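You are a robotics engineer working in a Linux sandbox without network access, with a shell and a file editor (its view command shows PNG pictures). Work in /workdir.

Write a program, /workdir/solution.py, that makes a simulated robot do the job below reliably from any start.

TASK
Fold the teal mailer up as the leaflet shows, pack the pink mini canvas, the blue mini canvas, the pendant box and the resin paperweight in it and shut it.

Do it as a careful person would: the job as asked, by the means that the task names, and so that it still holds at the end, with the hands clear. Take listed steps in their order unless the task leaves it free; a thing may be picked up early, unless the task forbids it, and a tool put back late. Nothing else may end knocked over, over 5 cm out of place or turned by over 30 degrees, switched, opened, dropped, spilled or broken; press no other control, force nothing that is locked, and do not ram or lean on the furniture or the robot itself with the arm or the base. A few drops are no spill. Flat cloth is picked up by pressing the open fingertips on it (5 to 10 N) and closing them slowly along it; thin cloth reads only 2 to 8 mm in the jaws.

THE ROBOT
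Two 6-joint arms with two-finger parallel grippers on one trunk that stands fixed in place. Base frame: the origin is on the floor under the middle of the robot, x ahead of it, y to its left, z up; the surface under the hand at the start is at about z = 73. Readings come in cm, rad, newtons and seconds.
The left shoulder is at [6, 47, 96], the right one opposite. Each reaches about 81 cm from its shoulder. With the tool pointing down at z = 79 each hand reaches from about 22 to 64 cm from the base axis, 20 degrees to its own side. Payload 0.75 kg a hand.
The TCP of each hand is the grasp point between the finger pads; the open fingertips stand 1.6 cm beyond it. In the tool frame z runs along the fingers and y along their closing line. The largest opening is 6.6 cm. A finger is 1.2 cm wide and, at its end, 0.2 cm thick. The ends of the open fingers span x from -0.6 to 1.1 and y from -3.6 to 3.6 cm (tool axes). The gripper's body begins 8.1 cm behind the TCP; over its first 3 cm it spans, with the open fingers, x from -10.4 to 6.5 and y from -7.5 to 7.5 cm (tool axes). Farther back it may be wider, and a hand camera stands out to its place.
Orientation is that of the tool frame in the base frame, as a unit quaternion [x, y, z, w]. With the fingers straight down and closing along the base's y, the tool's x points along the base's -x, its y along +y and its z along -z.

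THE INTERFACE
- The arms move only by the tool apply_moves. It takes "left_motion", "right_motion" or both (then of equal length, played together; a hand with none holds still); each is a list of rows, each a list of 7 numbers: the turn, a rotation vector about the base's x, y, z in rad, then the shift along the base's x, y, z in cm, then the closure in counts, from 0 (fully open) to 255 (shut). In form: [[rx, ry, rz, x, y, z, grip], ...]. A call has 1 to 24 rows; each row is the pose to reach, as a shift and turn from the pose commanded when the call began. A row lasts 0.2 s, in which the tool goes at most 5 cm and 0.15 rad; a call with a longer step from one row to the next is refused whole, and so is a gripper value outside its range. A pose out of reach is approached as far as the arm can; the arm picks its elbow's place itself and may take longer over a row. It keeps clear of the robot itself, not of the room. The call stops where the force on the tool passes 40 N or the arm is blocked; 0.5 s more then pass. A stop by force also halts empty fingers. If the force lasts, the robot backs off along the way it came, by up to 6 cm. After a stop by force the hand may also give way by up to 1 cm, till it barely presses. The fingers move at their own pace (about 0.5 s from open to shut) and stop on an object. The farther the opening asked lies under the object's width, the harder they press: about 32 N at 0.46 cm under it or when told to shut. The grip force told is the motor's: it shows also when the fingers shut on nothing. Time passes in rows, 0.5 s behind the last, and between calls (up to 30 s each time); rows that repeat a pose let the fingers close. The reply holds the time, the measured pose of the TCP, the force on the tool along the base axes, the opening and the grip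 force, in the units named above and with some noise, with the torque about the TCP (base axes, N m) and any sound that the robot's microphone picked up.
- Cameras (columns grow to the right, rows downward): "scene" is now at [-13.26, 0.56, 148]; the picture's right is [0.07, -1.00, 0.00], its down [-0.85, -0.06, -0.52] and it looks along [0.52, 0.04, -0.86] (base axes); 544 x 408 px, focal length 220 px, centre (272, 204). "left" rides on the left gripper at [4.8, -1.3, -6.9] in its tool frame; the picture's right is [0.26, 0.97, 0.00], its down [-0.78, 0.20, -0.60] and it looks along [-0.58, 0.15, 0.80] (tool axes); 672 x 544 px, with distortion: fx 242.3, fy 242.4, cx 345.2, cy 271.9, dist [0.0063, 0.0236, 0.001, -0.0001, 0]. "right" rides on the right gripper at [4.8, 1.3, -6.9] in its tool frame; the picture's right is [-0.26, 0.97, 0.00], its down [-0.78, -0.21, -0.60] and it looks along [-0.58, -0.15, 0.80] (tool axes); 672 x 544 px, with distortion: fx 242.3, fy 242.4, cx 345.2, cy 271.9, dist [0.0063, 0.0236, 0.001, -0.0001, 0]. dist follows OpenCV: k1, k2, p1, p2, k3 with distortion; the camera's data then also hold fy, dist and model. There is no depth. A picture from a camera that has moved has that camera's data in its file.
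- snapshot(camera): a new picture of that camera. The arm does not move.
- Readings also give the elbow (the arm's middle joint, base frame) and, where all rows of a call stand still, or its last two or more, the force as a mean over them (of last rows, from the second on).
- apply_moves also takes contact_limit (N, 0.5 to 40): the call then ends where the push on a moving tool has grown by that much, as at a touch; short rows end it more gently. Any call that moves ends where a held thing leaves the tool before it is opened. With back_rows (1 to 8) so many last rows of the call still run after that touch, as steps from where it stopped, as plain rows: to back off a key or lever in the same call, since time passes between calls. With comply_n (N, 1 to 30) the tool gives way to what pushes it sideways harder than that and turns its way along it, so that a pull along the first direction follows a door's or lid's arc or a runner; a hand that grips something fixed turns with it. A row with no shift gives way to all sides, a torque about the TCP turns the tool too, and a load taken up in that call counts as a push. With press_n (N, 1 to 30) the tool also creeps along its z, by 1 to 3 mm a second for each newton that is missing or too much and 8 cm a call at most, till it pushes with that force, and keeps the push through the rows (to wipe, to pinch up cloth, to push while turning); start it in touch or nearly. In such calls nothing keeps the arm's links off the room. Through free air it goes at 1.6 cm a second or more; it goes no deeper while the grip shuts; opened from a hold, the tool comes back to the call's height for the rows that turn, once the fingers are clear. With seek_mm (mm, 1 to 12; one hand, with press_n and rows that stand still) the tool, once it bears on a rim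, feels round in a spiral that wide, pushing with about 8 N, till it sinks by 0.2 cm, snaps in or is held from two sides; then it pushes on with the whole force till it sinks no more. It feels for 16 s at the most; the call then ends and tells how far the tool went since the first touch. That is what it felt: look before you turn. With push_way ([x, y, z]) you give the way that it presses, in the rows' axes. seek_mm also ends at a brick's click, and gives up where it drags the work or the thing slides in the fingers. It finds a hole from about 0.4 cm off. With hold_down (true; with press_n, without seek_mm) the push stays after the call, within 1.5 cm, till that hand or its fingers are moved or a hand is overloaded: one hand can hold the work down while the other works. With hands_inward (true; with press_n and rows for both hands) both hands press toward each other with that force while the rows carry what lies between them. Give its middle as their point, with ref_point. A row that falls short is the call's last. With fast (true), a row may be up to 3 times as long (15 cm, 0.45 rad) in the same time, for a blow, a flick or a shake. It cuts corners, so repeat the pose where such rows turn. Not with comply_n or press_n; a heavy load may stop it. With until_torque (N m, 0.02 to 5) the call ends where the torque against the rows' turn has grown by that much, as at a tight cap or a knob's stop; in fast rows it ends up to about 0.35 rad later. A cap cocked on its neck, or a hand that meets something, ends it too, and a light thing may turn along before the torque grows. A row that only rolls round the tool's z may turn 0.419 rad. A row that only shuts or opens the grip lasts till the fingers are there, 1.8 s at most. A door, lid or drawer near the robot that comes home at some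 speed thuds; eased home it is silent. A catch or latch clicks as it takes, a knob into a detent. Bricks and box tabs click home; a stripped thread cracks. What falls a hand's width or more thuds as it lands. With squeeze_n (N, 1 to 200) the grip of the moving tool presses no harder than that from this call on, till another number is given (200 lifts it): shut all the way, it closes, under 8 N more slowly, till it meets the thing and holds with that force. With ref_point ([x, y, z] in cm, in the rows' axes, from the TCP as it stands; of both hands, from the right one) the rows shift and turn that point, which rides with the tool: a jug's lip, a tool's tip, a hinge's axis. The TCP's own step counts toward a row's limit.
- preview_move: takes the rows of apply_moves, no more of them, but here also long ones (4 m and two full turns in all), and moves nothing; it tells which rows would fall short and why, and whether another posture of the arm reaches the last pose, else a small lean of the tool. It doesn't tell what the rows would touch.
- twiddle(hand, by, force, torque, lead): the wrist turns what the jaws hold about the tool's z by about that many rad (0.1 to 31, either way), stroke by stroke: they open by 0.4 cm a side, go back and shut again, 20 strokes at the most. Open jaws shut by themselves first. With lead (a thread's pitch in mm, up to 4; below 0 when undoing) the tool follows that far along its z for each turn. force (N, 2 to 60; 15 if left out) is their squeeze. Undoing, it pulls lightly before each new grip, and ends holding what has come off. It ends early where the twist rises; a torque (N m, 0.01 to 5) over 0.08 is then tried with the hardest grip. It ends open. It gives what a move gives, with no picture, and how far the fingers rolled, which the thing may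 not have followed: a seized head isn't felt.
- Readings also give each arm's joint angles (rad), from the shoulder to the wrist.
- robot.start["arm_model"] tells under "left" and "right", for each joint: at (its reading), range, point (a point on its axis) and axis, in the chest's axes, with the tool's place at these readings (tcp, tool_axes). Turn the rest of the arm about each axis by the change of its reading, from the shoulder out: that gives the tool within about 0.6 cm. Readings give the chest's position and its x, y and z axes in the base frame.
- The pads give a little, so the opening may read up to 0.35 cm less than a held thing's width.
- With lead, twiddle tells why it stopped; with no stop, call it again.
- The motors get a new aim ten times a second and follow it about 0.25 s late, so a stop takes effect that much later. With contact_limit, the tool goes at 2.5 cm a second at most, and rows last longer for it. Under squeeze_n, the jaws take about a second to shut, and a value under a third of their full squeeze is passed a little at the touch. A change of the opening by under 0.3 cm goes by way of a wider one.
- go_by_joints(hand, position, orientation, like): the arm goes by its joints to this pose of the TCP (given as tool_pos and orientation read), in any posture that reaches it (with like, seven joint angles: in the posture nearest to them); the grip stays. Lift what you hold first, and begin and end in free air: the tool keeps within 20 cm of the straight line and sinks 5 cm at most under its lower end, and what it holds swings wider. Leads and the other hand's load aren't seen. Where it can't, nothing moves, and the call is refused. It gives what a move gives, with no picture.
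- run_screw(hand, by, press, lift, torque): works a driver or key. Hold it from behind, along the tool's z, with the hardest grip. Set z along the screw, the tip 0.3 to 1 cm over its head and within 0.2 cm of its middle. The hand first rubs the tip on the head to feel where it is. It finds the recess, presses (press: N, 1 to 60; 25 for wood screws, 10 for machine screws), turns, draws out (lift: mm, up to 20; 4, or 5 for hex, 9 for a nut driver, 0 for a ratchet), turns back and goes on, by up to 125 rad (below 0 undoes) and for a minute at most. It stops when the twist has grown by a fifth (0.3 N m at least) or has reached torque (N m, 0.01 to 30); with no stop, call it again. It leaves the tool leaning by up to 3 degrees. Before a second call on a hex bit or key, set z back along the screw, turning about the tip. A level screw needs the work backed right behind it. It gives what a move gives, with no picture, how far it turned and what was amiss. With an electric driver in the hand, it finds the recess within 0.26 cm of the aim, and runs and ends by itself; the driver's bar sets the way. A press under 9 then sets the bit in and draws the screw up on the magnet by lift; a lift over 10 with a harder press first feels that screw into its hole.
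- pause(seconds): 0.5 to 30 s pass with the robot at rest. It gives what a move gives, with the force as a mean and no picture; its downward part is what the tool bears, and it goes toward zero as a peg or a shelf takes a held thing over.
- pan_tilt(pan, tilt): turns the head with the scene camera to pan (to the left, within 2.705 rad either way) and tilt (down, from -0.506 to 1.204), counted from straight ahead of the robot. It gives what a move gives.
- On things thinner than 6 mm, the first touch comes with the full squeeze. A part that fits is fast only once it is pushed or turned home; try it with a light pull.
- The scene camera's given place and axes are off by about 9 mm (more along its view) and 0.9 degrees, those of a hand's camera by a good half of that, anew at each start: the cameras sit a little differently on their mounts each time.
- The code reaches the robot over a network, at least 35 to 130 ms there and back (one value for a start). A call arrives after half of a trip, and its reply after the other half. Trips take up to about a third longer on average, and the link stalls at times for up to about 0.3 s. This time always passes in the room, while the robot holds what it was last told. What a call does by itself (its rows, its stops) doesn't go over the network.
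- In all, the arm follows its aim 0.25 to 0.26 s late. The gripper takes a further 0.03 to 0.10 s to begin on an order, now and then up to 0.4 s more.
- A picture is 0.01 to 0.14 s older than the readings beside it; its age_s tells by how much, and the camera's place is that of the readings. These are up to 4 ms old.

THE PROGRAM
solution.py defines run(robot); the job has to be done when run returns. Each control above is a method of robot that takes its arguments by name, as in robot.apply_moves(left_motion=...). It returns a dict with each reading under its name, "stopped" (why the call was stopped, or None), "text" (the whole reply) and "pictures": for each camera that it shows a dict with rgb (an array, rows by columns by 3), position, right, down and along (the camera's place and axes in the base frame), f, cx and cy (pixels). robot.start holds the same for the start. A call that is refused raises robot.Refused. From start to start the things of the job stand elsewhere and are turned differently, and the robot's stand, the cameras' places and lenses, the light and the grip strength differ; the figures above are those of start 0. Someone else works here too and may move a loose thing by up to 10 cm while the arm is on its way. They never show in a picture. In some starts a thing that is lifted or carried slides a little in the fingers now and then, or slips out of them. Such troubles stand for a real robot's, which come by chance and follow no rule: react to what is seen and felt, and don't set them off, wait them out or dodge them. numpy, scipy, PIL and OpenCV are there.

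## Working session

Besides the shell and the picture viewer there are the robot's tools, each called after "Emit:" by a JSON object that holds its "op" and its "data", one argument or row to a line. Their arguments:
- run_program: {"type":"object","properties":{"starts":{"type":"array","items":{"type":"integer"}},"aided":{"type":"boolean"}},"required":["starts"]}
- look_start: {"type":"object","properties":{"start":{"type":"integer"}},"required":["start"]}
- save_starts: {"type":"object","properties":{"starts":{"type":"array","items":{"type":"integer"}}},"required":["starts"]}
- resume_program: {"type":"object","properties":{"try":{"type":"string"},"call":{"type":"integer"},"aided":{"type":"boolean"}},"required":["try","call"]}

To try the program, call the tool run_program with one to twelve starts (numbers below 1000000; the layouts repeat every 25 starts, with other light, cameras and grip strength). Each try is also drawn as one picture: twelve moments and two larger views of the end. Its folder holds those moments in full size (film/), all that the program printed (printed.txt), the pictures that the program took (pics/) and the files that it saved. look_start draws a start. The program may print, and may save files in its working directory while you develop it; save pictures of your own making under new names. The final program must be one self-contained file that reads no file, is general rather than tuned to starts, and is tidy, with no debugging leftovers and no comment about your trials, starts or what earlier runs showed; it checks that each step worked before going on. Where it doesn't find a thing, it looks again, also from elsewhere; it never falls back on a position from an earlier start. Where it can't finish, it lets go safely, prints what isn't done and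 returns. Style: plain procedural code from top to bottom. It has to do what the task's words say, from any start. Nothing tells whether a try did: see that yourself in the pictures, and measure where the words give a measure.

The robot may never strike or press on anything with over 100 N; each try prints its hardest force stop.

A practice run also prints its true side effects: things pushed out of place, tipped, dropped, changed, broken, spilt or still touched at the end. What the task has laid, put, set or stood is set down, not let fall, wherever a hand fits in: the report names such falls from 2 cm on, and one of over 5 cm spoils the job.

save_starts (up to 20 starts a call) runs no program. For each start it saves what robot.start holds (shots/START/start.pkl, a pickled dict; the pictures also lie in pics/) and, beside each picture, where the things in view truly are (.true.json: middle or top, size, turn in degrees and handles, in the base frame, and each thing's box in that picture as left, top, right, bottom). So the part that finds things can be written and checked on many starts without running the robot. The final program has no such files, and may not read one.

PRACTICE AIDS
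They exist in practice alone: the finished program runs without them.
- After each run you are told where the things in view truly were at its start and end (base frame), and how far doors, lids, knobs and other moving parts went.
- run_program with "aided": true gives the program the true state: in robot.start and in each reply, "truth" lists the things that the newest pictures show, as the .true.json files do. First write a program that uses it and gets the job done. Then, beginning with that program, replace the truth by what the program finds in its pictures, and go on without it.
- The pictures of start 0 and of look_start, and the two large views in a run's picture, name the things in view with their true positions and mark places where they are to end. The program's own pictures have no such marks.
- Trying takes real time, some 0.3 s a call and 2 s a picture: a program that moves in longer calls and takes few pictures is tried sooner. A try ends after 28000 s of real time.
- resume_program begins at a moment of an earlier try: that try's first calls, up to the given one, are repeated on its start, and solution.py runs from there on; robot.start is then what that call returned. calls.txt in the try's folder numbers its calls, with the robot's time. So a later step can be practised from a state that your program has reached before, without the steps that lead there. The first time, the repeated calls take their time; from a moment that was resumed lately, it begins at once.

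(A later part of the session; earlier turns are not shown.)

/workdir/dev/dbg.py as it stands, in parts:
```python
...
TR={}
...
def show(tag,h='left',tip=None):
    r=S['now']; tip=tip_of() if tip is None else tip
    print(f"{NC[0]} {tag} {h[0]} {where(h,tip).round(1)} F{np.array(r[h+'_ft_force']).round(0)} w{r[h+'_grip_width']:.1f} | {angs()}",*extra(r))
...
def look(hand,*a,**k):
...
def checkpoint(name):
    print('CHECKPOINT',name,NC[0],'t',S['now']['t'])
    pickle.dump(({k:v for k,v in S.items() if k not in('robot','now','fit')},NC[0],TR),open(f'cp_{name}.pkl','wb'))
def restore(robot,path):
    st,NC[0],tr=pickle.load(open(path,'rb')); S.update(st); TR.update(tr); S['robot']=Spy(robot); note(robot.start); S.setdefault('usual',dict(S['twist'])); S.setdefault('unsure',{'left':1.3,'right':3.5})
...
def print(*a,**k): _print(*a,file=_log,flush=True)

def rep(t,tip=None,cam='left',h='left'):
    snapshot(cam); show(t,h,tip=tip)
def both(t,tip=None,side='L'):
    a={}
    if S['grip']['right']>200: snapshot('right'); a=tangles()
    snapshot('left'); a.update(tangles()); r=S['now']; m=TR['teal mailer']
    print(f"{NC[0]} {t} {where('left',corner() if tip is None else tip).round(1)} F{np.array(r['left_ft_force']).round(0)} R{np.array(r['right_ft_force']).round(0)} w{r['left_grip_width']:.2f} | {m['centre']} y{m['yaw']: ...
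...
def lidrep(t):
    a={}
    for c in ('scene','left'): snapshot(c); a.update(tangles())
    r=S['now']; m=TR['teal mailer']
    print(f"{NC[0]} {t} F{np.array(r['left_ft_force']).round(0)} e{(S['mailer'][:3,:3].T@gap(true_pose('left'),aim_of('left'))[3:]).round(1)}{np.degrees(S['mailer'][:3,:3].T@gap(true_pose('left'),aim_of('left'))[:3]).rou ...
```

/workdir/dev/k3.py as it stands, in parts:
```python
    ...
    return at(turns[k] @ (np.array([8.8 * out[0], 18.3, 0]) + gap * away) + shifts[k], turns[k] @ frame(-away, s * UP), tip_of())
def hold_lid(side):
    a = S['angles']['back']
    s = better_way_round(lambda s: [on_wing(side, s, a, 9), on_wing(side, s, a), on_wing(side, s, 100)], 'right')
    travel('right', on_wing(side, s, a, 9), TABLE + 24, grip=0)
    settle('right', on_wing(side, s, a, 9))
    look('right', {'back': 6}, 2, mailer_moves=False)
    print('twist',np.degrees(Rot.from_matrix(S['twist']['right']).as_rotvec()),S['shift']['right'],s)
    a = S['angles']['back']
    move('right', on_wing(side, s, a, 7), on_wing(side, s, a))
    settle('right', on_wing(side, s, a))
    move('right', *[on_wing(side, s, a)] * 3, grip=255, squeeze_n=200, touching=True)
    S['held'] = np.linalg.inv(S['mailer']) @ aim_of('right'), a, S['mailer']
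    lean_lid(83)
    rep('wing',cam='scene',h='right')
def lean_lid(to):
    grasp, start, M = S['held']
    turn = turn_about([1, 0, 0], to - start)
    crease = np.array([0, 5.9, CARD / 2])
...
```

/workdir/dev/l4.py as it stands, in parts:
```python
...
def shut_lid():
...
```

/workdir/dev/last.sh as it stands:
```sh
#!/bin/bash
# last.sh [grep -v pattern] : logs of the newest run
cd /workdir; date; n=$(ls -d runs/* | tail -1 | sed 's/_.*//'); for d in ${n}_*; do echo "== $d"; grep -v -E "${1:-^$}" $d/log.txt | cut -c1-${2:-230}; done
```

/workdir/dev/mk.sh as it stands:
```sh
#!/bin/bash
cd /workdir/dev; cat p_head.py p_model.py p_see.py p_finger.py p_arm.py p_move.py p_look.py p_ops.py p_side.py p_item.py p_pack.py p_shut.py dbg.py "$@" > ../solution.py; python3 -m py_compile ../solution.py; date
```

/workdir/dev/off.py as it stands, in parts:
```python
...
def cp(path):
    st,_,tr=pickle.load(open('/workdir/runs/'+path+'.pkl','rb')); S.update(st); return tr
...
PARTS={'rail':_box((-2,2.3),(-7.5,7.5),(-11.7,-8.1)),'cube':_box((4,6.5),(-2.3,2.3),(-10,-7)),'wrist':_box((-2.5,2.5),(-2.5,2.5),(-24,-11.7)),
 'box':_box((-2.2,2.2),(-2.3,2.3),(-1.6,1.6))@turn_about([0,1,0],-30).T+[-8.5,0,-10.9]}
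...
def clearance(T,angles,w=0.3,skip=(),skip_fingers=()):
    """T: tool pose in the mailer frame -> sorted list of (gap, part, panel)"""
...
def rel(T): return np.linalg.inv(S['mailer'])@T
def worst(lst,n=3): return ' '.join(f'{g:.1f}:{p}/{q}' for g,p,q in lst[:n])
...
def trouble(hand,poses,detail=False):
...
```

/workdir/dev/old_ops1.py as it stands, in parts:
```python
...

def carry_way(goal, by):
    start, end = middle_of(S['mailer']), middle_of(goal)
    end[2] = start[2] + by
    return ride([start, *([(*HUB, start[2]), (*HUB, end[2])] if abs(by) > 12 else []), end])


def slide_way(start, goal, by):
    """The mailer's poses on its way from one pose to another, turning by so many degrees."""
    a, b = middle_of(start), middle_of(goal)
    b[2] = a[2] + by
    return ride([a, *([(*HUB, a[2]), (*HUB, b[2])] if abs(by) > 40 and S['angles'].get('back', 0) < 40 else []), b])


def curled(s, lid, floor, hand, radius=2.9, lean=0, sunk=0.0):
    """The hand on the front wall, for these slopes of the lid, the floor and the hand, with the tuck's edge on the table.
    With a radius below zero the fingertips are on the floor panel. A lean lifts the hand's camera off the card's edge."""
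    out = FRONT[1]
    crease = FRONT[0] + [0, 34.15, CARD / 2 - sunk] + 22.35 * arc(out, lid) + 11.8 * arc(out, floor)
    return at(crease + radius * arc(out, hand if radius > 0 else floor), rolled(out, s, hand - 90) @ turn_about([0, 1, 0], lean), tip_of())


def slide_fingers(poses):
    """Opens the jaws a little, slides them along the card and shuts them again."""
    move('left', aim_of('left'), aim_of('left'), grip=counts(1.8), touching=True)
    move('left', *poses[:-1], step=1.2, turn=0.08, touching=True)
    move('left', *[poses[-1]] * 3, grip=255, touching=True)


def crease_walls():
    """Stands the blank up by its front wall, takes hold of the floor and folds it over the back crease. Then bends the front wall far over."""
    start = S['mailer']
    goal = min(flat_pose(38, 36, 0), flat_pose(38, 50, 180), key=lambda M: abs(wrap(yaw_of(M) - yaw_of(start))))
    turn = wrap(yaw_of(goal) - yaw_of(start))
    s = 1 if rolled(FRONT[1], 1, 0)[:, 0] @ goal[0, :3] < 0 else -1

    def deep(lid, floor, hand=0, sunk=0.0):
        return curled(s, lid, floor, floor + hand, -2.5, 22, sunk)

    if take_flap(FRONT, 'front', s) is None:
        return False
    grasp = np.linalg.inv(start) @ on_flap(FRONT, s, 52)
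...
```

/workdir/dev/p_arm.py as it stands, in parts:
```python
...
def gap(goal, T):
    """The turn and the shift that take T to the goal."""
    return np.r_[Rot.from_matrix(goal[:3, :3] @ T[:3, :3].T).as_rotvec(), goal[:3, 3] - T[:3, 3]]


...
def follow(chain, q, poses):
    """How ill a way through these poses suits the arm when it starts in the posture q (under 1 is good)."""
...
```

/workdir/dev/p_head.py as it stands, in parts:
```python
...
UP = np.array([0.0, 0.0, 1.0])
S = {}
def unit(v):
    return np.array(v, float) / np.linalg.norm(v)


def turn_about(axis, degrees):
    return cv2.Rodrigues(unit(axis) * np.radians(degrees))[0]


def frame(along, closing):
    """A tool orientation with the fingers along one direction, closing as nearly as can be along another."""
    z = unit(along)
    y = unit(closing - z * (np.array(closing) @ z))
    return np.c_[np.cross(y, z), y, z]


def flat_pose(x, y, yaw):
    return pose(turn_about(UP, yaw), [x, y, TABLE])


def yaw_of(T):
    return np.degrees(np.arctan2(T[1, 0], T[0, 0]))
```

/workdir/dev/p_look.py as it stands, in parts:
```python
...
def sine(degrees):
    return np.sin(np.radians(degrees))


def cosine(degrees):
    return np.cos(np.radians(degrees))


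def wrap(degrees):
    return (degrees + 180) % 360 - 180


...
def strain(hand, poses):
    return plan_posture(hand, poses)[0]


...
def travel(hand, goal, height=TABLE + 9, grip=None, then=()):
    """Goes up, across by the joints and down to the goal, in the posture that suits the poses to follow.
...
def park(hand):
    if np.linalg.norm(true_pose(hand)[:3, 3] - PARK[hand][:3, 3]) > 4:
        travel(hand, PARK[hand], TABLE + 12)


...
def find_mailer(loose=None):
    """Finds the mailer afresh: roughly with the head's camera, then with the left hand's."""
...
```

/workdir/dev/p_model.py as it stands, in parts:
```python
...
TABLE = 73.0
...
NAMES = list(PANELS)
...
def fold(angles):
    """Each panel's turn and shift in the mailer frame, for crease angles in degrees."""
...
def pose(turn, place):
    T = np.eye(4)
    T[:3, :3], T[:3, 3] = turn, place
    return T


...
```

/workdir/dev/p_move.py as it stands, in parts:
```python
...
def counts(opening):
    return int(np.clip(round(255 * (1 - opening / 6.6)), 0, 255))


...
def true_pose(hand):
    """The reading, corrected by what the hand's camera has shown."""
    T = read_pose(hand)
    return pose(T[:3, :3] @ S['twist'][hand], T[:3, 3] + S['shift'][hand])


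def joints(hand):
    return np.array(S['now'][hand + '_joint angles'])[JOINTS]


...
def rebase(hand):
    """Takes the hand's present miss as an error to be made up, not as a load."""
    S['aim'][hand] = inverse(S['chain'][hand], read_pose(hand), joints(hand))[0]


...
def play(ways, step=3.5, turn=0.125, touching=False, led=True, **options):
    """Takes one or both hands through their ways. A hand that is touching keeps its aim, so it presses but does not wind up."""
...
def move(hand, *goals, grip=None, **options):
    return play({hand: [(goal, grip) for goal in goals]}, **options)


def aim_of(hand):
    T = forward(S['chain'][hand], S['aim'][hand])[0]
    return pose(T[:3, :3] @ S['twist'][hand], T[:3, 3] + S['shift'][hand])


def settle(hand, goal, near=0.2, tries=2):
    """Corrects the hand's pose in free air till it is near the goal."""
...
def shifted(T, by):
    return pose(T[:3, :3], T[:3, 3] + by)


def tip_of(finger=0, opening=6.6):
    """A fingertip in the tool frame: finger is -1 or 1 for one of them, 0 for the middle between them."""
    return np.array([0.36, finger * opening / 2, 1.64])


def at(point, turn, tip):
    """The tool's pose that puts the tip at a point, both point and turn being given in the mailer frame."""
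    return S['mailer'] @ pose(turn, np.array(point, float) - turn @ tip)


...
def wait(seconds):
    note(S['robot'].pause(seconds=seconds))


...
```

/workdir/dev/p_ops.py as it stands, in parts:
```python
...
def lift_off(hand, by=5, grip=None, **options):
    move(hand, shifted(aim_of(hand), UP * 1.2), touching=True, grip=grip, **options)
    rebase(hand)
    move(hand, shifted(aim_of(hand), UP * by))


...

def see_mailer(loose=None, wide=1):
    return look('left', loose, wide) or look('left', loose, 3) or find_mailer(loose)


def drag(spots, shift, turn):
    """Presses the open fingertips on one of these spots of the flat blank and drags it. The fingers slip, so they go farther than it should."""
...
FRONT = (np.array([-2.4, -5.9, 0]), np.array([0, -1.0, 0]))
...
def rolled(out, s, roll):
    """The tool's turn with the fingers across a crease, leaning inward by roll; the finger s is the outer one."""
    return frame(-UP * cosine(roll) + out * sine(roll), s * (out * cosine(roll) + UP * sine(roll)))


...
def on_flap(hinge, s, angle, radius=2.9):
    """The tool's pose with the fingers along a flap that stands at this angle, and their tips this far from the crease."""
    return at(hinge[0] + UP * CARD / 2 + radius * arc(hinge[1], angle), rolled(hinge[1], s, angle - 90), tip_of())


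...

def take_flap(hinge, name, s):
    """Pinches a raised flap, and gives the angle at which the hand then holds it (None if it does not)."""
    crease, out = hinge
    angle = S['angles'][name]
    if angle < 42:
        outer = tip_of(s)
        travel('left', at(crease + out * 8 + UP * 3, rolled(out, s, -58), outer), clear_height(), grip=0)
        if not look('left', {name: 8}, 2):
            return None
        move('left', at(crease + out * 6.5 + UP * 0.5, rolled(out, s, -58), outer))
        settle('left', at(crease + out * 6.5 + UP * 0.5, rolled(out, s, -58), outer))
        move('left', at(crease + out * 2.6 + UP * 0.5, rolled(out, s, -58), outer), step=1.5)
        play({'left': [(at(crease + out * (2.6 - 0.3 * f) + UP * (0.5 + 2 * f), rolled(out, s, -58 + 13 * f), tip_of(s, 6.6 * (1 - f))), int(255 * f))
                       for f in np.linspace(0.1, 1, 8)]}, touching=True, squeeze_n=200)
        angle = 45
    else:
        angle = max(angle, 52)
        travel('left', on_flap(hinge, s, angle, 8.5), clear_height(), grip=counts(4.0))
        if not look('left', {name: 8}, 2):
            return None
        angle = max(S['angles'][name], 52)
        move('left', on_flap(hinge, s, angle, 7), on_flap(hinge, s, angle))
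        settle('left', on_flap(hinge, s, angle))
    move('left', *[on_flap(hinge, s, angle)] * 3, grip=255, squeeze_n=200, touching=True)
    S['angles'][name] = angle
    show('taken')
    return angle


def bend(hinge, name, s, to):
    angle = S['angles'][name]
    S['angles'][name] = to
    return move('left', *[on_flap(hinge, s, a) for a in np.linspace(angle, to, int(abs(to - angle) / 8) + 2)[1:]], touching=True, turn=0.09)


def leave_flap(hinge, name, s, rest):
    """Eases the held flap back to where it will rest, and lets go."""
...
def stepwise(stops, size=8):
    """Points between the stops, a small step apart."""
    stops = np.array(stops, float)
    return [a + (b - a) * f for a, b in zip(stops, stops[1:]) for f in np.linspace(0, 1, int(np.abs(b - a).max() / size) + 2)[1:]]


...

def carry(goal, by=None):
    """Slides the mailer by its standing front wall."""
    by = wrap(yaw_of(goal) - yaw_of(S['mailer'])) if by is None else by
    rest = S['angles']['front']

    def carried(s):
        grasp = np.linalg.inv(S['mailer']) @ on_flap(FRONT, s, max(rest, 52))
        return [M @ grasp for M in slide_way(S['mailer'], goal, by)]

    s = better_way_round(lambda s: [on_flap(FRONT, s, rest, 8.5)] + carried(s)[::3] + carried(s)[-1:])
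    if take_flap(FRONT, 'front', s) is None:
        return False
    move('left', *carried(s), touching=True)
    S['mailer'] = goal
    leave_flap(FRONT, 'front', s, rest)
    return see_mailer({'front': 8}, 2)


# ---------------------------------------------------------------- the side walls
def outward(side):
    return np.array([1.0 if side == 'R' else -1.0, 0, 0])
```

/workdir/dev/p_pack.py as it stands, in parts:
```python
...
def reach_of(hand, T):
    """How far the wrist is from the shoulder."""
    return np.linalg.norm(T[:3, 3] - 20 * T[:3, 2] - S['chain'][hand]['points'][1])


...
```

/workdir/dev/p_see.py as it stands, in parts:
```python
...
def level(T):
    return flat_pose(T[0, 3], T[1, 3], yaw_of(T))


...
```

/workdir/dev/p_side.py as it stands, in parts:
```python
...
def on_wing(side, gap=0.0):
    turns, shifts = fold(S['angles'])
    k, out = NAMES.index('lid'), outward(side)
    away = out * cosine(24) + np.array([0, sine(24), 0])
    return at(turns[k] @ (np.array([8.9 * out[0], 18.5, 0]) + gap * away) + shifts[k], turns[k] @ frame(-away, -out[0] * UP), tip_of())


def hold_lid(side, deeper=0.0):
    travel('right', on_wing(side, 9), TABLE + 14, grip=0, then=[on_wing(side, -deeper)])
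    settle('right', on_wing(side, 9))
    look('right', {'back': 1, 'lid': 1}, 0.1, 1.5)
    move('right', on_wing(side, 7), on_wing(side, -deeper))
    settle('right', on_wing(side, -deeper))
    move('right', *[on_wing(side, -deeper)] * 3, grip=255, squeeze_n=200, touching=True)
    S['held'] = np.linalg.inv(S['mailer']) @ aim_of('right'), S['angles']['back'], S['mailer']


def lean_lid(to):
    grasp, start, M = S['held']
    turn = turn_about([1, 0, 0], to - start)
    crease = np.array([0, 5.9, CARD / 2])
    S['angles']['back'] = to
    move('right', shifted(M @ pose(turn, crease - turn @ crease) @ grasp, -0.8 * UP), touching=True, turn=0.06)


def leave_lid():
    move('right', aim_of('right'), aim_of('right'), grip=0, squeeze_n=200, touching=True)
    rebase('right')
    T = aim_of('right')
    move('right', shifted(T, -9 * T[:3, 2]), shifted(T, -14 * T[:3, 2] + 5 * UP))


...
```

```bash
cd /workdir/dev; mkdir -p bak2; cp p_*.py dbg.py bak2/
cat >> p_look.py <<'E'


def see_mailer(loose=None, wide=2):
    return look('left', loose, wide) or look('left', loose, 4) or find_mailer(loose)


def apart(T, U):
    """How far two poses lie from each other, in cm; five degrees count as one."""
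    return np.linalg.norm(gap(T, U) * [12, 12, 12, 1, 1, 1])


def come_to(way_of, loose, grip=0):
    """Brings the left hand to the first pose of a way, and looks at the mailer from there.
    way_of gives the way, which is worked out anew if the mailer is not where it was thought to be."""
    sought = False
    for _ in range(4):
        way = way_of()
        if strain('left', way) > 3.5:
            return False
        there = travel('left', way[0], grip=grip, then=way[1:])
        if there and (look('left', loose, 2) or look('left', loose, 4) or sought):
            if apart(way_of()[0], way[0]) < 4:
                return True
        else:
            sought = find_mailer(loose)
    return False


def pinch(hand, T):
    """Shuts the fingers at a pose. Tells whether they then hold card."""
    settle(hand, T)
    move(hand, *[T] * 4, grip=255, squeeze_n=200, touching=True)
    return has_card(hand)


def has_card(hand):
    return 0.08 < S['now'][hand + '_grip_width'] < 0.7


def unpinch(hand, opening=4.0):
    move(hand, *[aim_of(hand)] * 2, grip=counts(opening), squeeze_n=200, touching=True)
    rebase(hand)
E
python3 - <<'E'
s=open('p_ops.py').read()
s=s.replace('''def see_mailer(loose=None, wide=1):
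    return look('left', loose, wide) or look('left', loose, 3) or find_mailer(loose)


''','')
a=s.index('def carry(goal'); b=s.index('# ---------------------------------------------------------------- the side walls')
s=s[:a]+'''def carry_way(goal, by):
    """The mailer's poses on its way to a goal, turning by so many degrees. It swings out to turn, away from the things on the table."""
    start = np.array([*S['mailer'][:2, 3], yaw_of(S['mailer'])])
    end = np.array([*goal[:2, 3], start[2] + by])
    count = int(max(np.linalg.norm((end - start)[:2]) / 2.5, abs(by) / 6)) + 1
    swing_out = np.array([0, max(0, 31 - (start[1] + end[1]) / 2) * min(1, abs(by) / 90), 0])
    return [flat_pose(*(start + (end - start) * f + swing_out * sine(180 * f))) for f in np.linspace(0, 1, count + 1)[1:]]


def carry(goal, bend_to=None):
    """Slides the mailer by its standing front wall, in two stages if the arm cannot turn it so far in one."""
    rest = S['angles']['front']

    def carried(s, stop, by):
        grasp = np.linalg.inv(S['mailer']) @ on_flap(FRONT, s, max(rest, 52))
        return [M @ grasp for M in carry_way(stop, by)]

    def cost(choice):
        way = carried(*choice)
        return strain('left', [on_flap(FRONT, choice[0], rest, 8.5)] + way[::3] + way[-1:]) + abs(choice[2]) / 400

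    by = wrap(yaw_of(goal) - yaw_of(S['mailer']))
    turns = [by] + [by - 360 * np.sign(by)] * int(abs(by) > 150)
    choice = min([(s, goal, turn) for s in (1, -1) for turn in turns], key=cost)
    if cost(choice) > 1.6 and abs(by) > 60:
        choice = min([(s, flat_pose(42, 34, yaw_of(S['mailer']) + turn / 2), turn / 2) for s in (1, -1) for turn in turns], key=cost)
    s, stop, by = choice
    print('carry', s, by, cost(choice))
    yaw = yaw_of(S['mailer'])
    if take_flap(FRONT, 'front', s, lambda: carried(s, stop, by - wrap(yaw_of(S['mailer']) - yaw))[::3]):
        move('left', *carried(s, stop, by - wrap(yaw_of(S['mailer']) - yaw)), touching=True)
        S['mailer'] = true_pose('left') @ np.linalg.inv(on_flap(FRONT, s, S['angles']['front'])) @ S['mailer']
        S['mailer'] = level(S['mailer'])
        if bend_to:
            bend(FRONT, 'front', s, bend_to)
        leave_flap(FRONT, 'front', s, rest)
    see_mailer()


def station(x, y, yaw, near=4):
    """Brings the mailer to a place. Tells whether it then stands there."""
    for _ in range(5):
        if apart(S['mailer'], flat_pose(x, y, yaw)) < near:
            return True
        carry(flat_pose(x, y, yaw))
    return False


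'''+s[b:]
a=s.index('def take_flap'); b=s.index('def bend(')
s=s[:a]+'''def take_flap(hinge, name, s, then=list):
    """Pinches a raised flap; then gives the poses that are to follow. Tells whether the hand holds it."""
    crease, out = hinge

    def scoop(reach, height):
        return at(crease + out * reach + UP * height, rolled(out, s, -58), tip_of(s))

    if S['angles'][name] < 42:
        if not come_to(lambda: [scoop(8, 3), scoop(2.6, 0.5), on_flap(hinge, s, 90), *then()], {name: 8}):
            return False
        move('left', scoop(6.5, 0.5))
        settle('left', scoop(6.5, 0.5))
        move('left', scoop(2.6, 0.5), step=1.5)
        play({'left': [(at(crease + out * (2.6 - 0.3 * f) + UP * (0.5 + 2 * f), rolled(out, s, -58 + 13 * f), tip_of(s, 6.6 * (1 - f))), int(255 * f))
                       for f in np.linspace(0.1, 1, 8)]}, touching=True, squeeze_n=200)
        angle = 45
        move('left', *[on_flap(hinge, s, angle)] * 3, grip=255, touching=True)
    else:
        angle = max(S['angles'][name], 52)
        if not come_to(lambda: [on_flap(hinge, s, angle, 8.5), on_flap(hinge, s, angle), *then()], {}, counts(4.0)):
            return False
        move('left', on_flap(hinge, s, angle, 7), on_flap(hinge, s, angle))
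        pinch('left', on_flap(hinge, s, angle))
    show('taken')
    if has_card('left'):
        S['angles'][name] = angle
        return True
    unpinch('left', 6.6)
    move('left', on_flap(hinge, s, 52 if angle < 52 else angle, 9))
    return False


'''+s[b:]
open('p_ops.py','w').write(s)
E
cat > p_shut.py <<'E'


# ---------------------------------------------------------------- the wings, the tuck flap and the lid
def on_rim(side, height=0.0):
    """The right tool's pose with its shut fingers lying across the top of a side wall, reaching straight out from the shoulder."""
    point = (S['mailer'] @ [9.5 * outward(side)[0], -2, 6.3 + height, 1])[:3]
    out = unit((point - S['chain']['right']['points'][1]) * (1, 1, 0))
    turn = frame(out * cosine(27) - UP * sine(27), np.cross(UP, out))
    return pose(turn, point - turn @ [1.2, 0, -0.2])


def pin_down(side):
    """Holds the mailer down by a side wall with the right hand. Tells whether the hand bears on it."""
    poised = shifted(on_rim(side, 4), -5 * on_rim(side)[:3, 2])
    if not travel('right', poised, TABLE + 14, grip=255, then=[on_rim(side)]):
        return False
    settle('right', poised)
    look('right', None, 0.1, 1.5)
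    move('right', on_rim(side, 2))
    settle('right', on_rim(side, 2))
    for depth in (0.8, 1.5, 2.2, 2.9):
        move('right', on_rim(side, -depth), step=1, touching=True)
        both('pin %.1f' % (true_pose('right')[2, 3] - aim_of('right')[2, 3]))
        if true_pose('right')[2, 3] - aim_of('right')[2, 3] > 0.8:
            return True
    return False


def unpin():
    lift_off('right', 4)
    move('right', shifted(aim_of('right'), -8 * aim_of('right')[:3, 2]))


def on_card(name, spot, slant, s, angle, back=0.0):
    """The tool's pose with its tips at a spot of a panel that is folded by this angle. The fingers come from the blank's lid end, slanted toward its x."""
    turns, shifts = fold({**S['angles'], name: angle})
    k, out = NAMES.index(name), np.array([sine(slant), cosine(slant), 0])
    return at(turns[k] @ (np.array([*spot, 0]) + back * out) + shifts[k], turns[k] @ frame(-out, s * UP), tip_of())


def crease_flap(name, spot, slants, peak, rest, seconds):
    """Pinches a flap of the lid, bends it to the peak, holds it there and eases it back. Tells whether it was held all the way."""
    def way(s, slant):
        start = S['angles'].get(name, 0)
        return [on_card(name, spot, slant, s, start, 6)] + [on_card(name, spot, slant, s, a) for a in np.linspace(start, peak, 5)]

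    def bent(start, end):
        return [on_card(name, spot, slant, s, a) for a, in stepwise([[start], [end]])]

    s, slant = min([(s, slant) for s in (1, -1) for slant in slants], key=lambda c: strain('left', way(*c)))
    print(name, s, slant, strain('left', way(s, slant)))
    if not come_to(lambda: way(s, slant), {name: 6, 'lid': 4}):
        return False
    start = S['angles'][name]
    move('left', on_card(name, spot, slant, s, start, 4), on_card(name, spot, slant, s, start), grip=counts(4.5))
    held = pinch('left', on_card(name, spot, slant, s, start))
    lidrep('pinched')
    if held:
        move('left', *bent(start, peak), touching=True, turn=0.09)
        held = has_card('left') and apart(true_pose('left'), on_card(name, spot, slant, s, peak)) < 4
        lidrep('peak')
        wait(seconds)
        move('left', *bent(peak, rest), touching=True, turn=0.09)
        S['angles'][name] = rest
    unpinch('left')
    move('left', on_card(name, spot, slant, s, S['angles'][name], 7))
    lidrep('left')
    return held


def fold_wing(side, place):
    """Bends a wing of the lid inward while the other hand holds the mailer down."""
    name, sign = 'wing' + side, outward(side)[0]
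    if not station(*place, 3):
        return False
    before = S['mailer']
    done = pin_down('R' if side == 'L' else 'L') and crease_flap(name, (11.4 * sign, 18.6), [54 * sign, 60 * sign], 150, 88, 24)
    unpin()
    return see_mailer({name: 24, 'lid': 6}) and done and S['angles'][name] > 72


def on_lid(point, turn, tip):
    """The tool's pose that puts a tip at a point, both point and turn being given as on the flat blank and riding with the lid."""
    turns, shifts = fold(S['angles'])
    k = NAMES.index('lid')
    return at(turns[k] @ point + shifts[k], turns[k] @ turn, tip)


def cupping(s, lid, tuck, lean, span=3.5):
    """The pose and grip that put one fingertip on the lid's back and the other on the tuck flap's, the hand leaning toward the lid's back."""
    turns, shifts = fold({**S['angles'], 'lid': lid})
    k, normal = NAMES.index('lid'), np.array([0, -sine(tuck), cosine(tuck)])
    tip = np.array([0, 23.15 + span * cosine(tuck), span * sine(tuck)]) - 0.14 * normal
    along, closing = np.array([0, -cosine(lean), sine(lean)]), np.array([0, sine(lean), cosine(lean)])
    opening = np.clip((tip[2] + 0.14) / closing[2] + np.interp(tuck, (70, 100), (1.2, 0)), 0, 6.6)
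    return at(turns[k] @ tip + shifts[k], turns[k] @ frame(along, s * closing), tip_of(s, opening)), counts(opening)
E
cat > l5.py <<'E'
def run(robot):
    restore(robot,'/workdir/runs/078_start14/cp_stationR.pkl'); S['angles'].update(back=85,front=87)
    print(fold_wing('L',(43,25,-88))); checkpoint('wingL')
    if TR['teal mailer left lid wing']['now']<50: return
    park('right')
    print(fold_wing('R',(41,26,98))); checkpoint('wingR')
    park('right')
    print(station(42,33,145)); checkpoint('stationT')
    print(crease_flap('tuck',(0,25.7),[0,15,-15,22,-22],112,56,0.5)); print(see_mailer({'tuck':20,'lid':6})); checkpoint('tuck')
E
cat > t43.py <<'E'
exec(open('off.py').read())
cp('078_start14/cp_stationR'); S['angles'].update(back=85,front=87,lid=0)
for side,pl,a in (('R',(43,25,-88),{}),('L',(41,26,98),{'wingL':84})):
    S['mailer']=flat_pose(*pl); A={**S['angles'],**a}
    poised = shifted(on_rim(side, 4), -5 * on_rim(side)[:3, 2])
    print(side,trouble('right',[poised,on_rim(side),on_rim(side,-2.9)]),reach_of('right',on_rim(side)),worst(clearance(rel(on_rim(side)),A,0),6),'|',worst(clearance(rel(on_rim(side,3)),A,0),4))
    o='L' if side=='R' else 'R'; sg=outward(o)[0]
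    for sl in (54,60):
      for s in (1,-1):
        w=[on_card('wing'+o,(11.4*sg,18.6),sl*sg,s,a) for a in np.linspace(0,150,16)]
        R=np.vstack(list(PARTS.values())); P=R@on_rim(side)[:3,:3].T+on_rim(side)[:3,3]
        from scipy.spatial import cKDTree
        t=cKDTree(P); print(sl,s,'%.2f'%trouble('left',w),min(t.query(R@T[:3,:3].T+T[:3,3])[0].min() for T in w))
S['mailer']=flat_pose(43,25,-88)
for s in (1,-1):
  for by in (186,-174):
    g=np.linalg.inv(S['mailer'])@on_flap(FRONT,s,87); w=[M@g for M in carry_way(flat_pose(41,26,98),by)]
    print(s,by,strain('left',[on_flap(FRONT,s,87,8.5)]+w[::3]+w[-1:]))
E
python3 t43.py
```

```text
R 1.0342269062936356 55.04777806279859 0.0:f+/innerR 0.0:f+/topR 0.0:f-/innerR 0.0:f-/topR 0.2:f+/outerR 0.2:f-/outerR | 2.5:f+/front 2.6:f+/fearR 2.8:f-/innerR 2.8:f-/topR
54 1 11.15 3.0175261123671335
54 -1 0.52 3.7307408648326077
60 1 7.76 0.6836924210029083
60 -1 0.21 1.3615762994237686
L 7.5177454028026345 57.763578034834275 0.0:f+/innerL 0.0:f+/topL 0.0:f-/innerL 0.0:f-/topL 0.2:f-/outerL 0.3:f+/outerL | 0.3:rail/wingL 0.4:rail/lid 0.7:f+/wingL 1.7:rail/tuck
54 1 6.21 2.3894285559184767
54 -1 0.19 2.0427186119803067
60 1 6.03 1.2284689166540883
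60 -1 0.17 0.8585346748589038
1 186 4.377881271503654
1 -174 0.06833885438401627
-1 186 0.06921884710815442
-1 -174 5.146687596109924
```

```bash
cd /workdir/dev; cat > t43.py <<'E'
exec(open('off.py').read())
from scipy.spatial import cKDTree
cp('078_start14/cp_stationR'); S['angles'].update(back=85,front=87,lid=0)
R=np.vstack(list(PARTS.values()))
def rim(side,y,dive,swing,height=0.0):
    point = (S['mailer'] @ [9.5 * outward(side)[0], y, 6.3 + height, 1])[:3]
    out = turn_about(UP,swing)@unit((point - S['chain']['right']['points'][1]) * (1, 1, 0))
    turn = frame(out * cosine(dive) - UP * sine(dive), np.cross(UP, out))
    return pose(turn, point - turn @ [1.2, 0, -0.2])
for side,pl,a in (('R',(43,25,-88),{}),('L',(41,26,98),{'wingL':84}),('L',(39,26,105),{'wingL':84}),('L',(41,26,88),{'wingL':84})):
    S['mailer']=flat_pose(*pl); A={**S['angles'],**a}
    o='L' if side=='R' else 'R'; sg=outward(o)[0]
    W={sl:[on_card('wing'+o,(11.4*sg,18.6),sl*sg,-1,a) for a in np.linspace(0,150,11)] for sl in (46,54)}
    print(side,pl,[round(trouble('left',w),2) for w in W.values()],[worst(clearance(rel(w[-1]),{**A,'wing'+o:150},skip_fingers=('wing'+o,)),2) for w in W.values()])
    for y,dive,sw in ((-2,27,0),(-2,20,0),(-4,20,0),(-4,27,0),(-4,35,0),(-4,15,0)):
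        T=rim(side,y,dive,sw); t=cKDTree(R@T[:3,:3].T+T[:3,3])
        b,q=trouble('right',[shifted(rim(side,y,dive,sw,3),-4*T[:3,2]),T,rim(side,y,dive,sw,-2)],True)
        print('  ',y,dive,sw,'%.2f'%b,q[0].round(),q[-1].round(),'%.0f'%reach_of('right',T),[round(min(t.query(R@U[:3,:3].T+U[:3,3])[0].min() for U in w),1) for w in W.values()],worst([c for c in clearance(rel(T),A,0) if c[2] in('lid','wingL','wingR','table','tuck')],2))
print(np.degrees(S['chain']['right']['range']))
E
python3 t43.py
```

```text
R (43, 25, -88) [np.float64(0.93), np.float64(0.66)] ['0.0:rail/tuck 0.2:f-/tuck', '0.0:rail/lid 0.0:rail/tuck']
   -2 27 0 0.91 [ 65.  50.  72.  51.  -7. -52.] [ 64.  66.  54.  66.  -6. -68.] 55 [np.float64(6.8), np.float64(3.7)] 4.7:cube/table 5.8:f+/table
   -2 20 0 0.88 [ 65.  51.  77.  20. -18. -21.] [ 64.  67.  58.  23. -15. -24.] 54 [np.float64(8.5), np.float64(5.3)] 3.6:cube/table 6.0:f+/table
   -4 20 0 0.68 [ 66.  50.  80.  18. -19. -19.] [ 66.  65.  62.  20. -17. -21.] 53 [np.float64(9.3), np.float64(6.0)] 3.6:cube/table 6.0:f+/table
   -4 27 0 0.65 [ 66.  49.  76.  42.  -9. -43.] [ 66.  64.  59.  49.  -7. -50.] 54 [np.float64(7.6), np.float64(4.4)] 4.7:cube/table 5.8:f+/table
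   -4 35 0 0.69 [ 66.  49.  69. -33.  10.  32.] [ 66.  65.  53. -30.  10.  29.] 55 [np.float64(5.7), np.float64(2.8)] 5.5:f+/table 5.5:f-/table
   -4 15 0 0.79 [ 66.  51.  82.  14. -27. -14.] [ 66.  66.  64.  15. -24. -16.] 53 [np.float64(10.6), np.float64(7.3)] 2.9:cube/table 6.2:f+/table
L (41, 26, 98) [np.float64(0.22), np.float64(0.19)] ['0.0:rail/tuck 0.4:f-/lid', '0.0:rail/lid 0.0:rail/tuck']
   -2 27 0 6.03 [ 63.  56.  62. -81.   6.  79.] [ 63.  70.  39. -42.   8.  41.] 58 [np.float64(2.4), np.float64(2.0)] 0.4:rail/wingL 0.5:rail/lid
   -2 20 0 5.37 [ 63.  56.  67.  27. -13. -28.] [ 63.  70.  44.  43.  -8. -44.] 57 [np.float64(3.6), np.float64(4.0)] 1.1:f+/wingL 1.2:rail/wingL
   -4 20 0 6.94 [ 62.  58.  61.  33. -10. -35.] [ 62.  70.  38.  64.  -6. -66.] 58 [np.float64(2.3), np.float64(2.8)] 0.6:rail/wingL 1.3:rail/lid
   -4 27 0 8.45 [ 62.  58.  56. -55.   7.  54.] [ 61.  70.  32. -29.  11.  27.] 59 [np.float64(1.3), np.float64(0.9)] 0.0:rail/wingL 1.3:rail/lid
   -4 35 0 9.66 [ 62.  61.  45. -15.  20.  13.] [ 61.  70.  16. -10.  28.   7.] 60 [np.float64(1.1), np.float64(0.2)] 0.0:rail/wingL 1.3:rail/lid
   -4 15 0 6.75 [ 62.  59.  64.  19. -18. -21.] [ 62.  70.  41.  28. -12. -30.] 58 [np.float64(3.2), np.float64(4.0)] 1.0:rail/wingL 1.4:rail/lid
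L (39, 26, 105) [np.float64(2.11), np.float64(2.17)] ['0.0:rail/tuck 0.4:f-/lid', '0.0:rail/lid 0.0:rail/tuck']
   -2 27 0 5.95 [ 64.  55.  62. -81.   6.  80.] [ 63.  70.  39. -43.   8.  41.] 58 [np.float64(2.4), np.float64(2.0)] 0.0:rail/wingL 0.1:rail/lid
   -2 20 0 5.30 [ 64.  56.  67.  27. -13. -28.] [ 64.  70.  44.  42.  -8. -44.] 57 [np.float64(3.6), np.float64(3.9)] 0.5:rail/wingL 0.6:f+/wingL
   -4 20 0 7.63 [ 63.  59.  61.  34. -10. -36.] [ 62.  70.  37.  68.  -6. -70.] 58 [np.float64(2.1), np.float64(2.6)] 0.0:rail/wingL 0.5:rail/lid
   -4 27 0 9.14 [ 63.  59.  55. -53.   7.  51.] [ 62.  70.  31. -28.  11.  26.] 59 [np.float64(1.2), np.float64(0.7)] 0.0:rail/wingL 0.5:rail/lid
   -4 35 0 6.43 [ 62.  61.  44. -14.  21.  12.] [62. 70. 15. -9. 28.  7.] 60 [np.float64(1.0), np.float64(0.2)] 0.0:rail/wingL 0.5:rail/lid
   -4 15 0 7.32 [ 63.  59.  63.  20. -18. -21.] [ 62.  70.  40.  29. -12. -31.] 58 [np.float64(3.0), np.float64(3.9)] 0.0:rail/wingL 0.5:rail/lid
L (41, 26, 88) [np.float64(0.1), np.float64(0.1)] ['0.0:rail/tuck 0.4:f-/lid', '0.0:rail/lid 0.0:rail/tuck']
   -2 27 0 1.33 [  64.   53.   66. -106.    6.  105.] [ 64.  70.  46. -69.   6.  67.] 57 [np.float64(2.5), np.float64(2.1)] 1.5:f+/wingL 2.1:rail/wingL
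   -2 20 0 1.26 [ 64.  54.  71.  23. -15. -24.] [ 64.  70.  50.  31. -11. -32.] 56 [np.float64(3.7), np.float64(4.0)] 1.8:f+/wingL 2.8:rail/wingL
   -4 20 0 4.42 [ 63.  55.  68.  26. -13. -27.] [ 62.  70.  46.  39.  -9. -41.] 57 [np.float64(2.7), np.float64(3.2)] 2.4:rail/wingL 2.6:f+/wingL
   -4 27 0 4.90 [ 62.  55.  63. -87.   6.  86.] [ 62.  70.  40. -47.   7.  45.] 58 [np.float64(1.6), np.float64(1.4)] 1.7:rail/wingL 2.3:f+/wingL
   -4 35 0 6.24 [  62.   57.   54.  161.  -16. -163.] [  62.   70.   31.  166.  -21. -168.] 59 [np.float64(1.3), np.float64(0.5)] 0.8:rail/wingL 2.2:f+/wingL
   -4 15 0 5.24 [ 63.  56.  70.  17. -21. -18.] [ 62.  70.  48.  22. -16. -23.] 56 [np.float64(3.6), np.float64(4.3)] 2.8:f+/wingL 2.8:rail/wingL
[[-175.  175.]
 [-104.   70.]
 [   2.  178.]
 [-175.  175.]
 [-105.  126.]
 [-175.  175.]]
```

```bash
cd /workdir/dev; python3 - <<'E'
s=open('p_shut.py').read()
s=s.replace('''def on_rim(side, height=0.0):
    """The right tool's pose with its shut fingers lying across the top of a side wall, reaching straight out from the shoulder."""
    point = (S['mailer'] @ [9.5 * outward(side)[0], -2, 6.3 + height, 1])[:3]''','''def on_rim(height):
    """The right tool's pose with its shut fingers over the top of the right wall, reaching straight out from the shoulder."""
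    point = (S['mailer'] @ [9.5, -3, 6.3 + height, 1])[:3]''').replace('cosine(27) - UP * sine(27)','cosine(19) - UP * sine(19)')
s=s.replace('def pin_down(side)','def pin_down()').replace('on_rim(side, ','on_rim(').replace('on_rim(side)','on_rim(0)').replace('by a side wall with','by its right wall with')
a=s.index('def fold_wing'); b=s.index('def on_lid')
s=s[:a]+'''def fold_wing(side):
    """Bends a wing of the lid inward while the other hand holds the mailer."""
    name, sign = 'wing' + side, outward(side)[0]
    if not station(*((41, 27, 92) if side == 'R' else (43, 25, -88)), 2.5):
        return False
    done = (hold_lid('L') if side == 'R' else pin_down()) and crease_flap(name, (11.4 * sign, 18.6), [60 * sign], 147, 88, 24)
    if side == 'R':
        leave_lid()
    else:
        unpin()
    park('right')
    return see_mailer({name: 24, 'lid': 6}) and done and S['angles'][name] > 72


'''+s[b:]
open('p_shut.py','w').write(s)
s=open('p_side.py').read()
a=s.index('def hold_lid'); b=s.index('def lean_lid')
s=s[:a]+'''def hold_lid(side):
    """Pinches the lid with the right hand, across a wing's crease. Tells whether the hand holds it."""
    for _ in range(3):
        if not travel('right', on_wing(side, 9), TABLE + 14, grip=0, then=[on_wing(side)]):
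            return False
        settle('right', on_wing(side, 9))
        look('right', {'back': 1, 'lid': 1}, 0.1, 1.5)
        move('right', on_wing(side, 7), on_wing(side))
        if pinch('right', on_wing(side)):
            S['held'] = np.linalg.inv(S['mailer']) @ aim_of('right'), S['angles']['back'], S['mailer']
            return True
        leave_lid()
        see_mailer({'back': 4, 'lid': 4})
    return False


'''+s[b:]
s=s.replace('''    move('right', aim_of('right'), aim_of('right'), grip=0, squeeze_n=200, touching=True)
    rebase('right')
''','''    unpinch('right', 6.6)
''')
open('p_side.py','w').write(s)
E
cat > l5.py <<'E'
def run(robot):
    restore(robot,'/workdir/runs/078_start14/cp_stationR.pkl'); S['angles'].update(back=85,front=87)
    print(fold_wing('R')); checkpoint('wingR')
    if TR['teal mailer right lid wing']['now']<50: return
    print(fold_wing('L')); checkpoint('wingL')
    if TR['teal mailer left lid wing']['now']<50: return
    print(station(43,33,-28)); checkpoint('stationT')
    print(crease_flap('tuck',(0,25.7),[0,15,-15,22,-22],112,56,0.5)); print(see_mailer({'tuck':20,'lid':6})); checkpoint('tuck')
E
cat > t43.py <<'E'
exec(open('off.py').read())
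from scipy.spatial import cKDTree
cp('078_start14/cp_stationR'); S['angles'].update(back=85,front=87,lid=0)
R=np.vstack(list(PARTS.values()))
for o,pl in (('R',(41,27,92)),('L',(43,25,-88))):
    S['mailer']=flat_pose(*pl); A=S['angles']; sg=outward(o)[0]
    w=[on_card('wing'+o,(11.4*sg,18.6),60*sg,-1,a) for a in np.linspace(0,147,11)]
    T=on_wing('L') if o=='R' else on_rim(0); t=cKDTree(R@T[:3,:3].T+T[:3,3])
    b,q=trouble('right',[on_wing('L',9),T] if o=='R' else [shifted(on_rim(4), -5 * on_rim(0)[:3, 2]),T,on_rim(-2.5)],True)
    print(o,trouble('left',w),b,q[-1],min(t.query(R@U[:3,:3].T+U[:3,3])[0].min() for U in w))
E
python3 t43.py; ./mk.sh l5.py
```

```text
R 0.13108961154755802 0.1710953904951399 [60.22 54.68 64.41 94.08 29.2  63.65] 6.392505525720676
L 0.3806967094888372 0.8675742222431281 [ 65.06  66.45  60.18  19.43 -17.61 -20.6 ] 3.347151146669858
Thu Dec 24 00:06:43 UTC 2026
```

Emit:
{"op": "resume_program", "data": {
  "try": "078_start14",
  "call": 525,
  "aided": true
}}

```text
start 14: the program ran to its end; ended at 915 s after 59 calls; force stops 0; side effects: none; picture: runs/081_start14/film.png
truly, at the start (base frame, cm): teal mailer middle [38.6, 31.0, 73.1], turned -27.0 degrees; pink mini canvas middle [28.1, -7.0, 74.9], turned -15.0 degrees; teal mailer inside top [38.8, 31.3, 73.3], turned -27.0 degrees; blue mini canvas middle [36.0, -9.1, 74.9], turned -22.0 degrees; pendant box middle [31.6, 3.4, 75.0], turned -25.0 degrees; resin paperweight middle [39.5, 1.3, 75.0], turned -19.0 degrees; order board middle [33.8, -2.6, 73.5], turned -19.0 degrees; teal mailer left outer wall middle [27.3, 36.8, 73.1], turned to -0.0 degrees (shut 90.0, open 0.0); teal mailer back wall middle [42.6, 38.8, 73.1], turned to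 -0.0 degrees (shut 90.0, open 0.0); teal mailer front wall middle [34.6, 23.2, 73.1], turned to 0.0 degrees (shut 90.0, open 0.0); teal mailer left wall top middle [24.4, 38.3, 73.1], turned to -0.0 degrees (shut 90.0, open 0.0); teal mailer left back ear middle [31.8, 44.2, 73.1], turned to 0.0 degrees (shut 90.0, open 0.0); teal mailer left front ear middle [23.9, 28.8, 73.1], turned to -0.0 degrees (shut 90.0, open 0.0); teal mailer left inner wall middle [21.6, 39.7, 73.1], turned to 0.0 degrees (shut 90.0, open 0.0); teal mailer right outer wall middle [50.0, 25.2, 73.1], turned to -0.0 degrees (shut 90.0, open 0.0); teal mailer lid middle [46.6, 46.5, 73.1], turned to -0.0 degrees (shut 90.0, open 0.0)
truly, at the end (base frame, cm): teal mailer middle [42.8, 25.8, 73.1], turned -87.0 degrees; pink mini canvas middle [42.4, 28.9, 74.1], turned 93.0 degrees; teal mailer inside top [43.2, 25.8, 73.3], turned -87.0 degrees; blue mini canvas middle [28.9, 16.0, 74.3], turned -31.0 degrees; pendant box middle [31.6, 3.4, 75.0], turned -25.0 degrees; resin paperweight middle [39.5, 1.3, 75.0], turned -19.0 degrees; teal mailer front wall middle [36.8, 25.4, 76.0], turned to 87.8 degrees (shut 90.0, open 0.0); teal mailer left wall top middle [42.3, 35.3, 79.0], turned to 81.7 degrees (shut 90.0, open 0.0); teal mailer left front ear middle [38.9, 35.0, 76.0], turned to 89.5 degrees (shut 90.0, open 0.0); teal mailer left inner wall middle [42.3, 34.9, 76.2], turned to 97.5 degrees (shut 90.0, open 0.0); teal mailer left outer wall middle [42.3, 35.6, 76.1], turned to 89.5 degrees (shut 90.0, open 0.0); teal mailer lid middle [49.8, 26.2, 84.6], turned to 0.2 degrees (shut 90.0, open 0.0); teal mailer right wall top middle [43.4, 16.2, 79.0], turned to 83.1 degrees (shut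 90.0, open 0.0); teal mailer back wall middle [49.0, 26.1, 76.1], turned to 84.7 degrees (shut 90.0, open 0.0); teal mailer left lid wing middle [49.2, 37.0, 84.8], turned to -1.4 degrees (shut 90.0, open 0.0); teal mailer right outer wall middle [43.4, 15.9, 76.1], turned to 89.5 degrees (shut 90.0, open 0.0)
truly, parts that move: teal mailer left outer wall turns from 90 (shut) to 0 (open) degrees: -0 at the start, -0 to 89.5 on the way, 89.5 at the end; teal mailer back wall turns from 90 (shut) to 0 (open) degrees: -0 at the start, -0 to 84.8 on the way, 84.7 at the end; teal mailer front wall turns from 90 (shut) to 0 (open) degrees: 0 at the start, 0 to 87.8 on the way, 87.8 at the end; teal mailer left wall top turns from 90 (shut) to 0 (open) degrees: -0 at the start, -0 to 81.7 on the way, 81.7 at the end; teal mailer left back ear turns from 90 (shut) to 0 (open) degrees: 0 at the start, 0 to 89.5 on the way, 89.5 at the end; teal mailer left front ear turns from 90 (shut) to 0 (open) degrees: -0 at the start, -0 to 89.5 on the way, 89.5 at the end; teal mailer left inner wall turns from 90 (shut) to 0 (open) degrees: 0 at the start, 0 to 97.5 on the way, 97.5 at the end; teal mailer right outer wall turns from 90 (shut) to 0 (open) degrees: -0 at the start, -0 to 89.5 on the way, 89.5 at the end
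```

```bash
/workdir/dev/last.sh '^$' 220
```

```text
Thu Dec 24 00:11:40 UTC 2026
== runs/081_start14
carry 1 -131.9262446616375 0.36486768034550116
528 look0 l ok 37/85 err [-0.12  0.04] -1.0  tw[0.3 0.2 0. ] sh[ 0. -0. -0.] 0.1s
531 taken l [-2.4 -6.1  3. ] F[ 5. -2.  0.] w0.2 | [46.1, 30.8, 73.2] y-135 t0 back=85 fearL=90 front=87 innerL=98 outerL=90 outerR=90 topL=82 topR=83
536 look1 l ok 30/84 err [0.11 0.59] -0.4  tw[ 0.3 -0.3 -0. ] sh[-0.  -0.   0.1] 0.1s
539 look2 r ok 180/242 err [0.1  0.59] -0.5 lid=1(-1) back=85(85) tw[-1.2  2.1  0. ] sh[ 2.2 -0.5  0.4] 0.1s
wingR -1 60.0 0.09703660066824366
545 look3 l ok 157/207 err [-1.21 -0.56] -1.5 lid=1(0) wingR=-0(-0) tw[1.6 1.8 2. ] sh[0.  0.  0.4] 0.2s
549 pinched F[-8.  0.  3.] e[ 0. -0. -0.][ 0.  0. -0.] w0.20 | [40.5, 27.1, 73.2] y94 t1 lid=0.3 tuck=0.1 wingL=-0.5 wingR=-0.3
553 peak F[19. -2.  2.] e[ 0.9 -0.9  0.4][ 1. -1.  2.] w0.20 | [39.8, 27.2, 73.2] y93 t1 back=84.8 lid=-1.0 tuck=-9.8 wingL=2.8 wingR=144.0
559 left F[-17.   2.   1.] e[ 0. -0. -0.][ 0. -0. -0.] w3.99 | [40.1, 27.1, 73.3] y96 t1 lid=0.3 tuck=-1.4 wingL=-2.0 wingR=86.4
563 look4 l ok 87/169 err [-0.19 -0.01] -1.2 lid=1(0) wingR=87(86) tw[ 1.8 -0.1  3. ] sh[-0.  -0.   0.2] 0.2s
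True
CHECKPOINT wingR 563 t 882.5
carry 1 177.23307150655342 0.5128582848364517
565 look5 l ok 38/87 err [0.14 0.47] -2.7  tw[ 0.2 -1.1 -0.1] sh[-0.  -0.   0.2] 0.1s
569 taken l [-2.5 -6.2  3.2] F[14. -6.  0.] w0.2 | [40.3, 27.2, 73.1] y96 t0 back=85 bearL=90 fearL=90 fearR=90 front=86 innerL=98 innerR=96 outerL=90 topL=82 topR=83
575 look6 l ok 35/83 err [ 0.28 -0.43] -2.0  tw[-0.9  0.3 -0. ] sh[-0.  -0.  -0.1] 0.1s
  joints 577 right [ 65.  28.   0.  80.  82.  -7. -84.] -> [ 65.  29.   0.  81.  83.  -7. -86.] t 904.5 907.1
  joints 582 right [ 10. -27.   0. 120.  -4.  86.   7.] -> [ 10. -26.   0. 120.  -3.  86.   7.] t 911.1 914.4
584 look7 l ok 35/82 err [ 0.26 -0.39] -2.1 lid=1(0) wingL=0 tw[-0.8  0.4 -0. ] sh[ 0.  -0.  -0.1] 0.3s
False
CHECKPOINT wingL 584 t 915.2
```

```bash
cd /workdir/dev
python3 - <<'E'
s=open('p_shut.py').read()
a=s.index('def on_rim'); b=s.index('def on_card')
s=s[:a]+'''def on_rim(height, back=0.0, dive=19):
    """The right tool's pose with its shut fingers over the top of the right wall, reaching straight out from the shoulder."""
    point = (S['mailer'] @ [9.5, -3, 6.3 + height, 1])[:3]
    out = unit((point - S['shift']['right'] - S['chain']['right']['points'][0]) * (1, 1, 0))
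    turn = frame(out * cosine(dive) - UP * sine(dive), np.cross(UP, out)) @ S['twist']['right']
    return pose(turn, point - back * out - turn @ [1.2, 0, -0.2])


def pin_down():
    """Holds the mailer down by its right wall with the right hand. Tells whether the hand bears on it."""
    if not (travel('right', on_rim(9, 14, 55), TABLE + 14, grip=255) and move('right', on_rim(4, 6))):
        return False
    look('right', None, 0.1, 1.5)
    move('right', on_rim(2))
    settle('right', on_rim(2))
    for depth in (0.8, 1.5, 2.2):
        move('right', on_rim(-depth), step=1, touching=True)
        rep('pin %.1f %s' % (true_pose('right')[2, 3] - aim_of('right')[2, 3], np.degrees(joints('right')).round()), cam='right', h='right')
        if true_pose('right')[2, 3] - aim_of('right')[2, 3] > 0.8:
            return True
    return False


def unpin():
    move('right', on_rim(2), touching=True)
    rebase('right')
    move('right', on_rim(4, 6), on_rim(9, 14, 55))


'''+s[b:]
open('p_shut.py','w').write(s)
E
cat > l5.py <<'E'
def run(robot):
    restore(robot,'/workdir/runs/081_start14/cp_wingR.pkl')
    print(fold_wing('L')); checkpoint('wingL')
    if TR['teal mailer left lid wing']['now']<50: return
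    print(station(43,33,-28)); checkpoint('stationT')
    print(crease_flap('tuck',(0,25.7),[0,15,-15,22,-22],112,56,0.5)); print(see_mailer({'tuck':20,'lid':6})); checkpoint('tuck')
    shut_lid()
E
sed -n '2,/^def run/p' l4.py | grep -v '^def run' >> l5.py
cat > t43.py <<'E'
exec(open('off.py').read())
cp('081_start14/cp_wingR'); S['mailer']=flat_pose(43,25,-88)
b,q=trouble('right',[on_rim(9,14,55),on_rim(4,6),on_rim(2),on_rim(-2.2)],True); print(b); print(q.round())
E
python3 t43.py; ./mk.sh l5.py
```

```text
0.5645840029667395
[[ 63.  29.  89.   0.  26.  -0.]
 [ 63.  33.  93.   0.   7.  -0.]
 [ 63.  38.  94.  -0. -11.   0.]
 [ 63.  46.  91.  -0. -28.   0.]
 [ 63.  58.  70.  -0. -19.   0.]
 [ 63.  64.  67.  -0. -22.   0.]]
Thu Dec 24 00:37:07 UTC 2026
```

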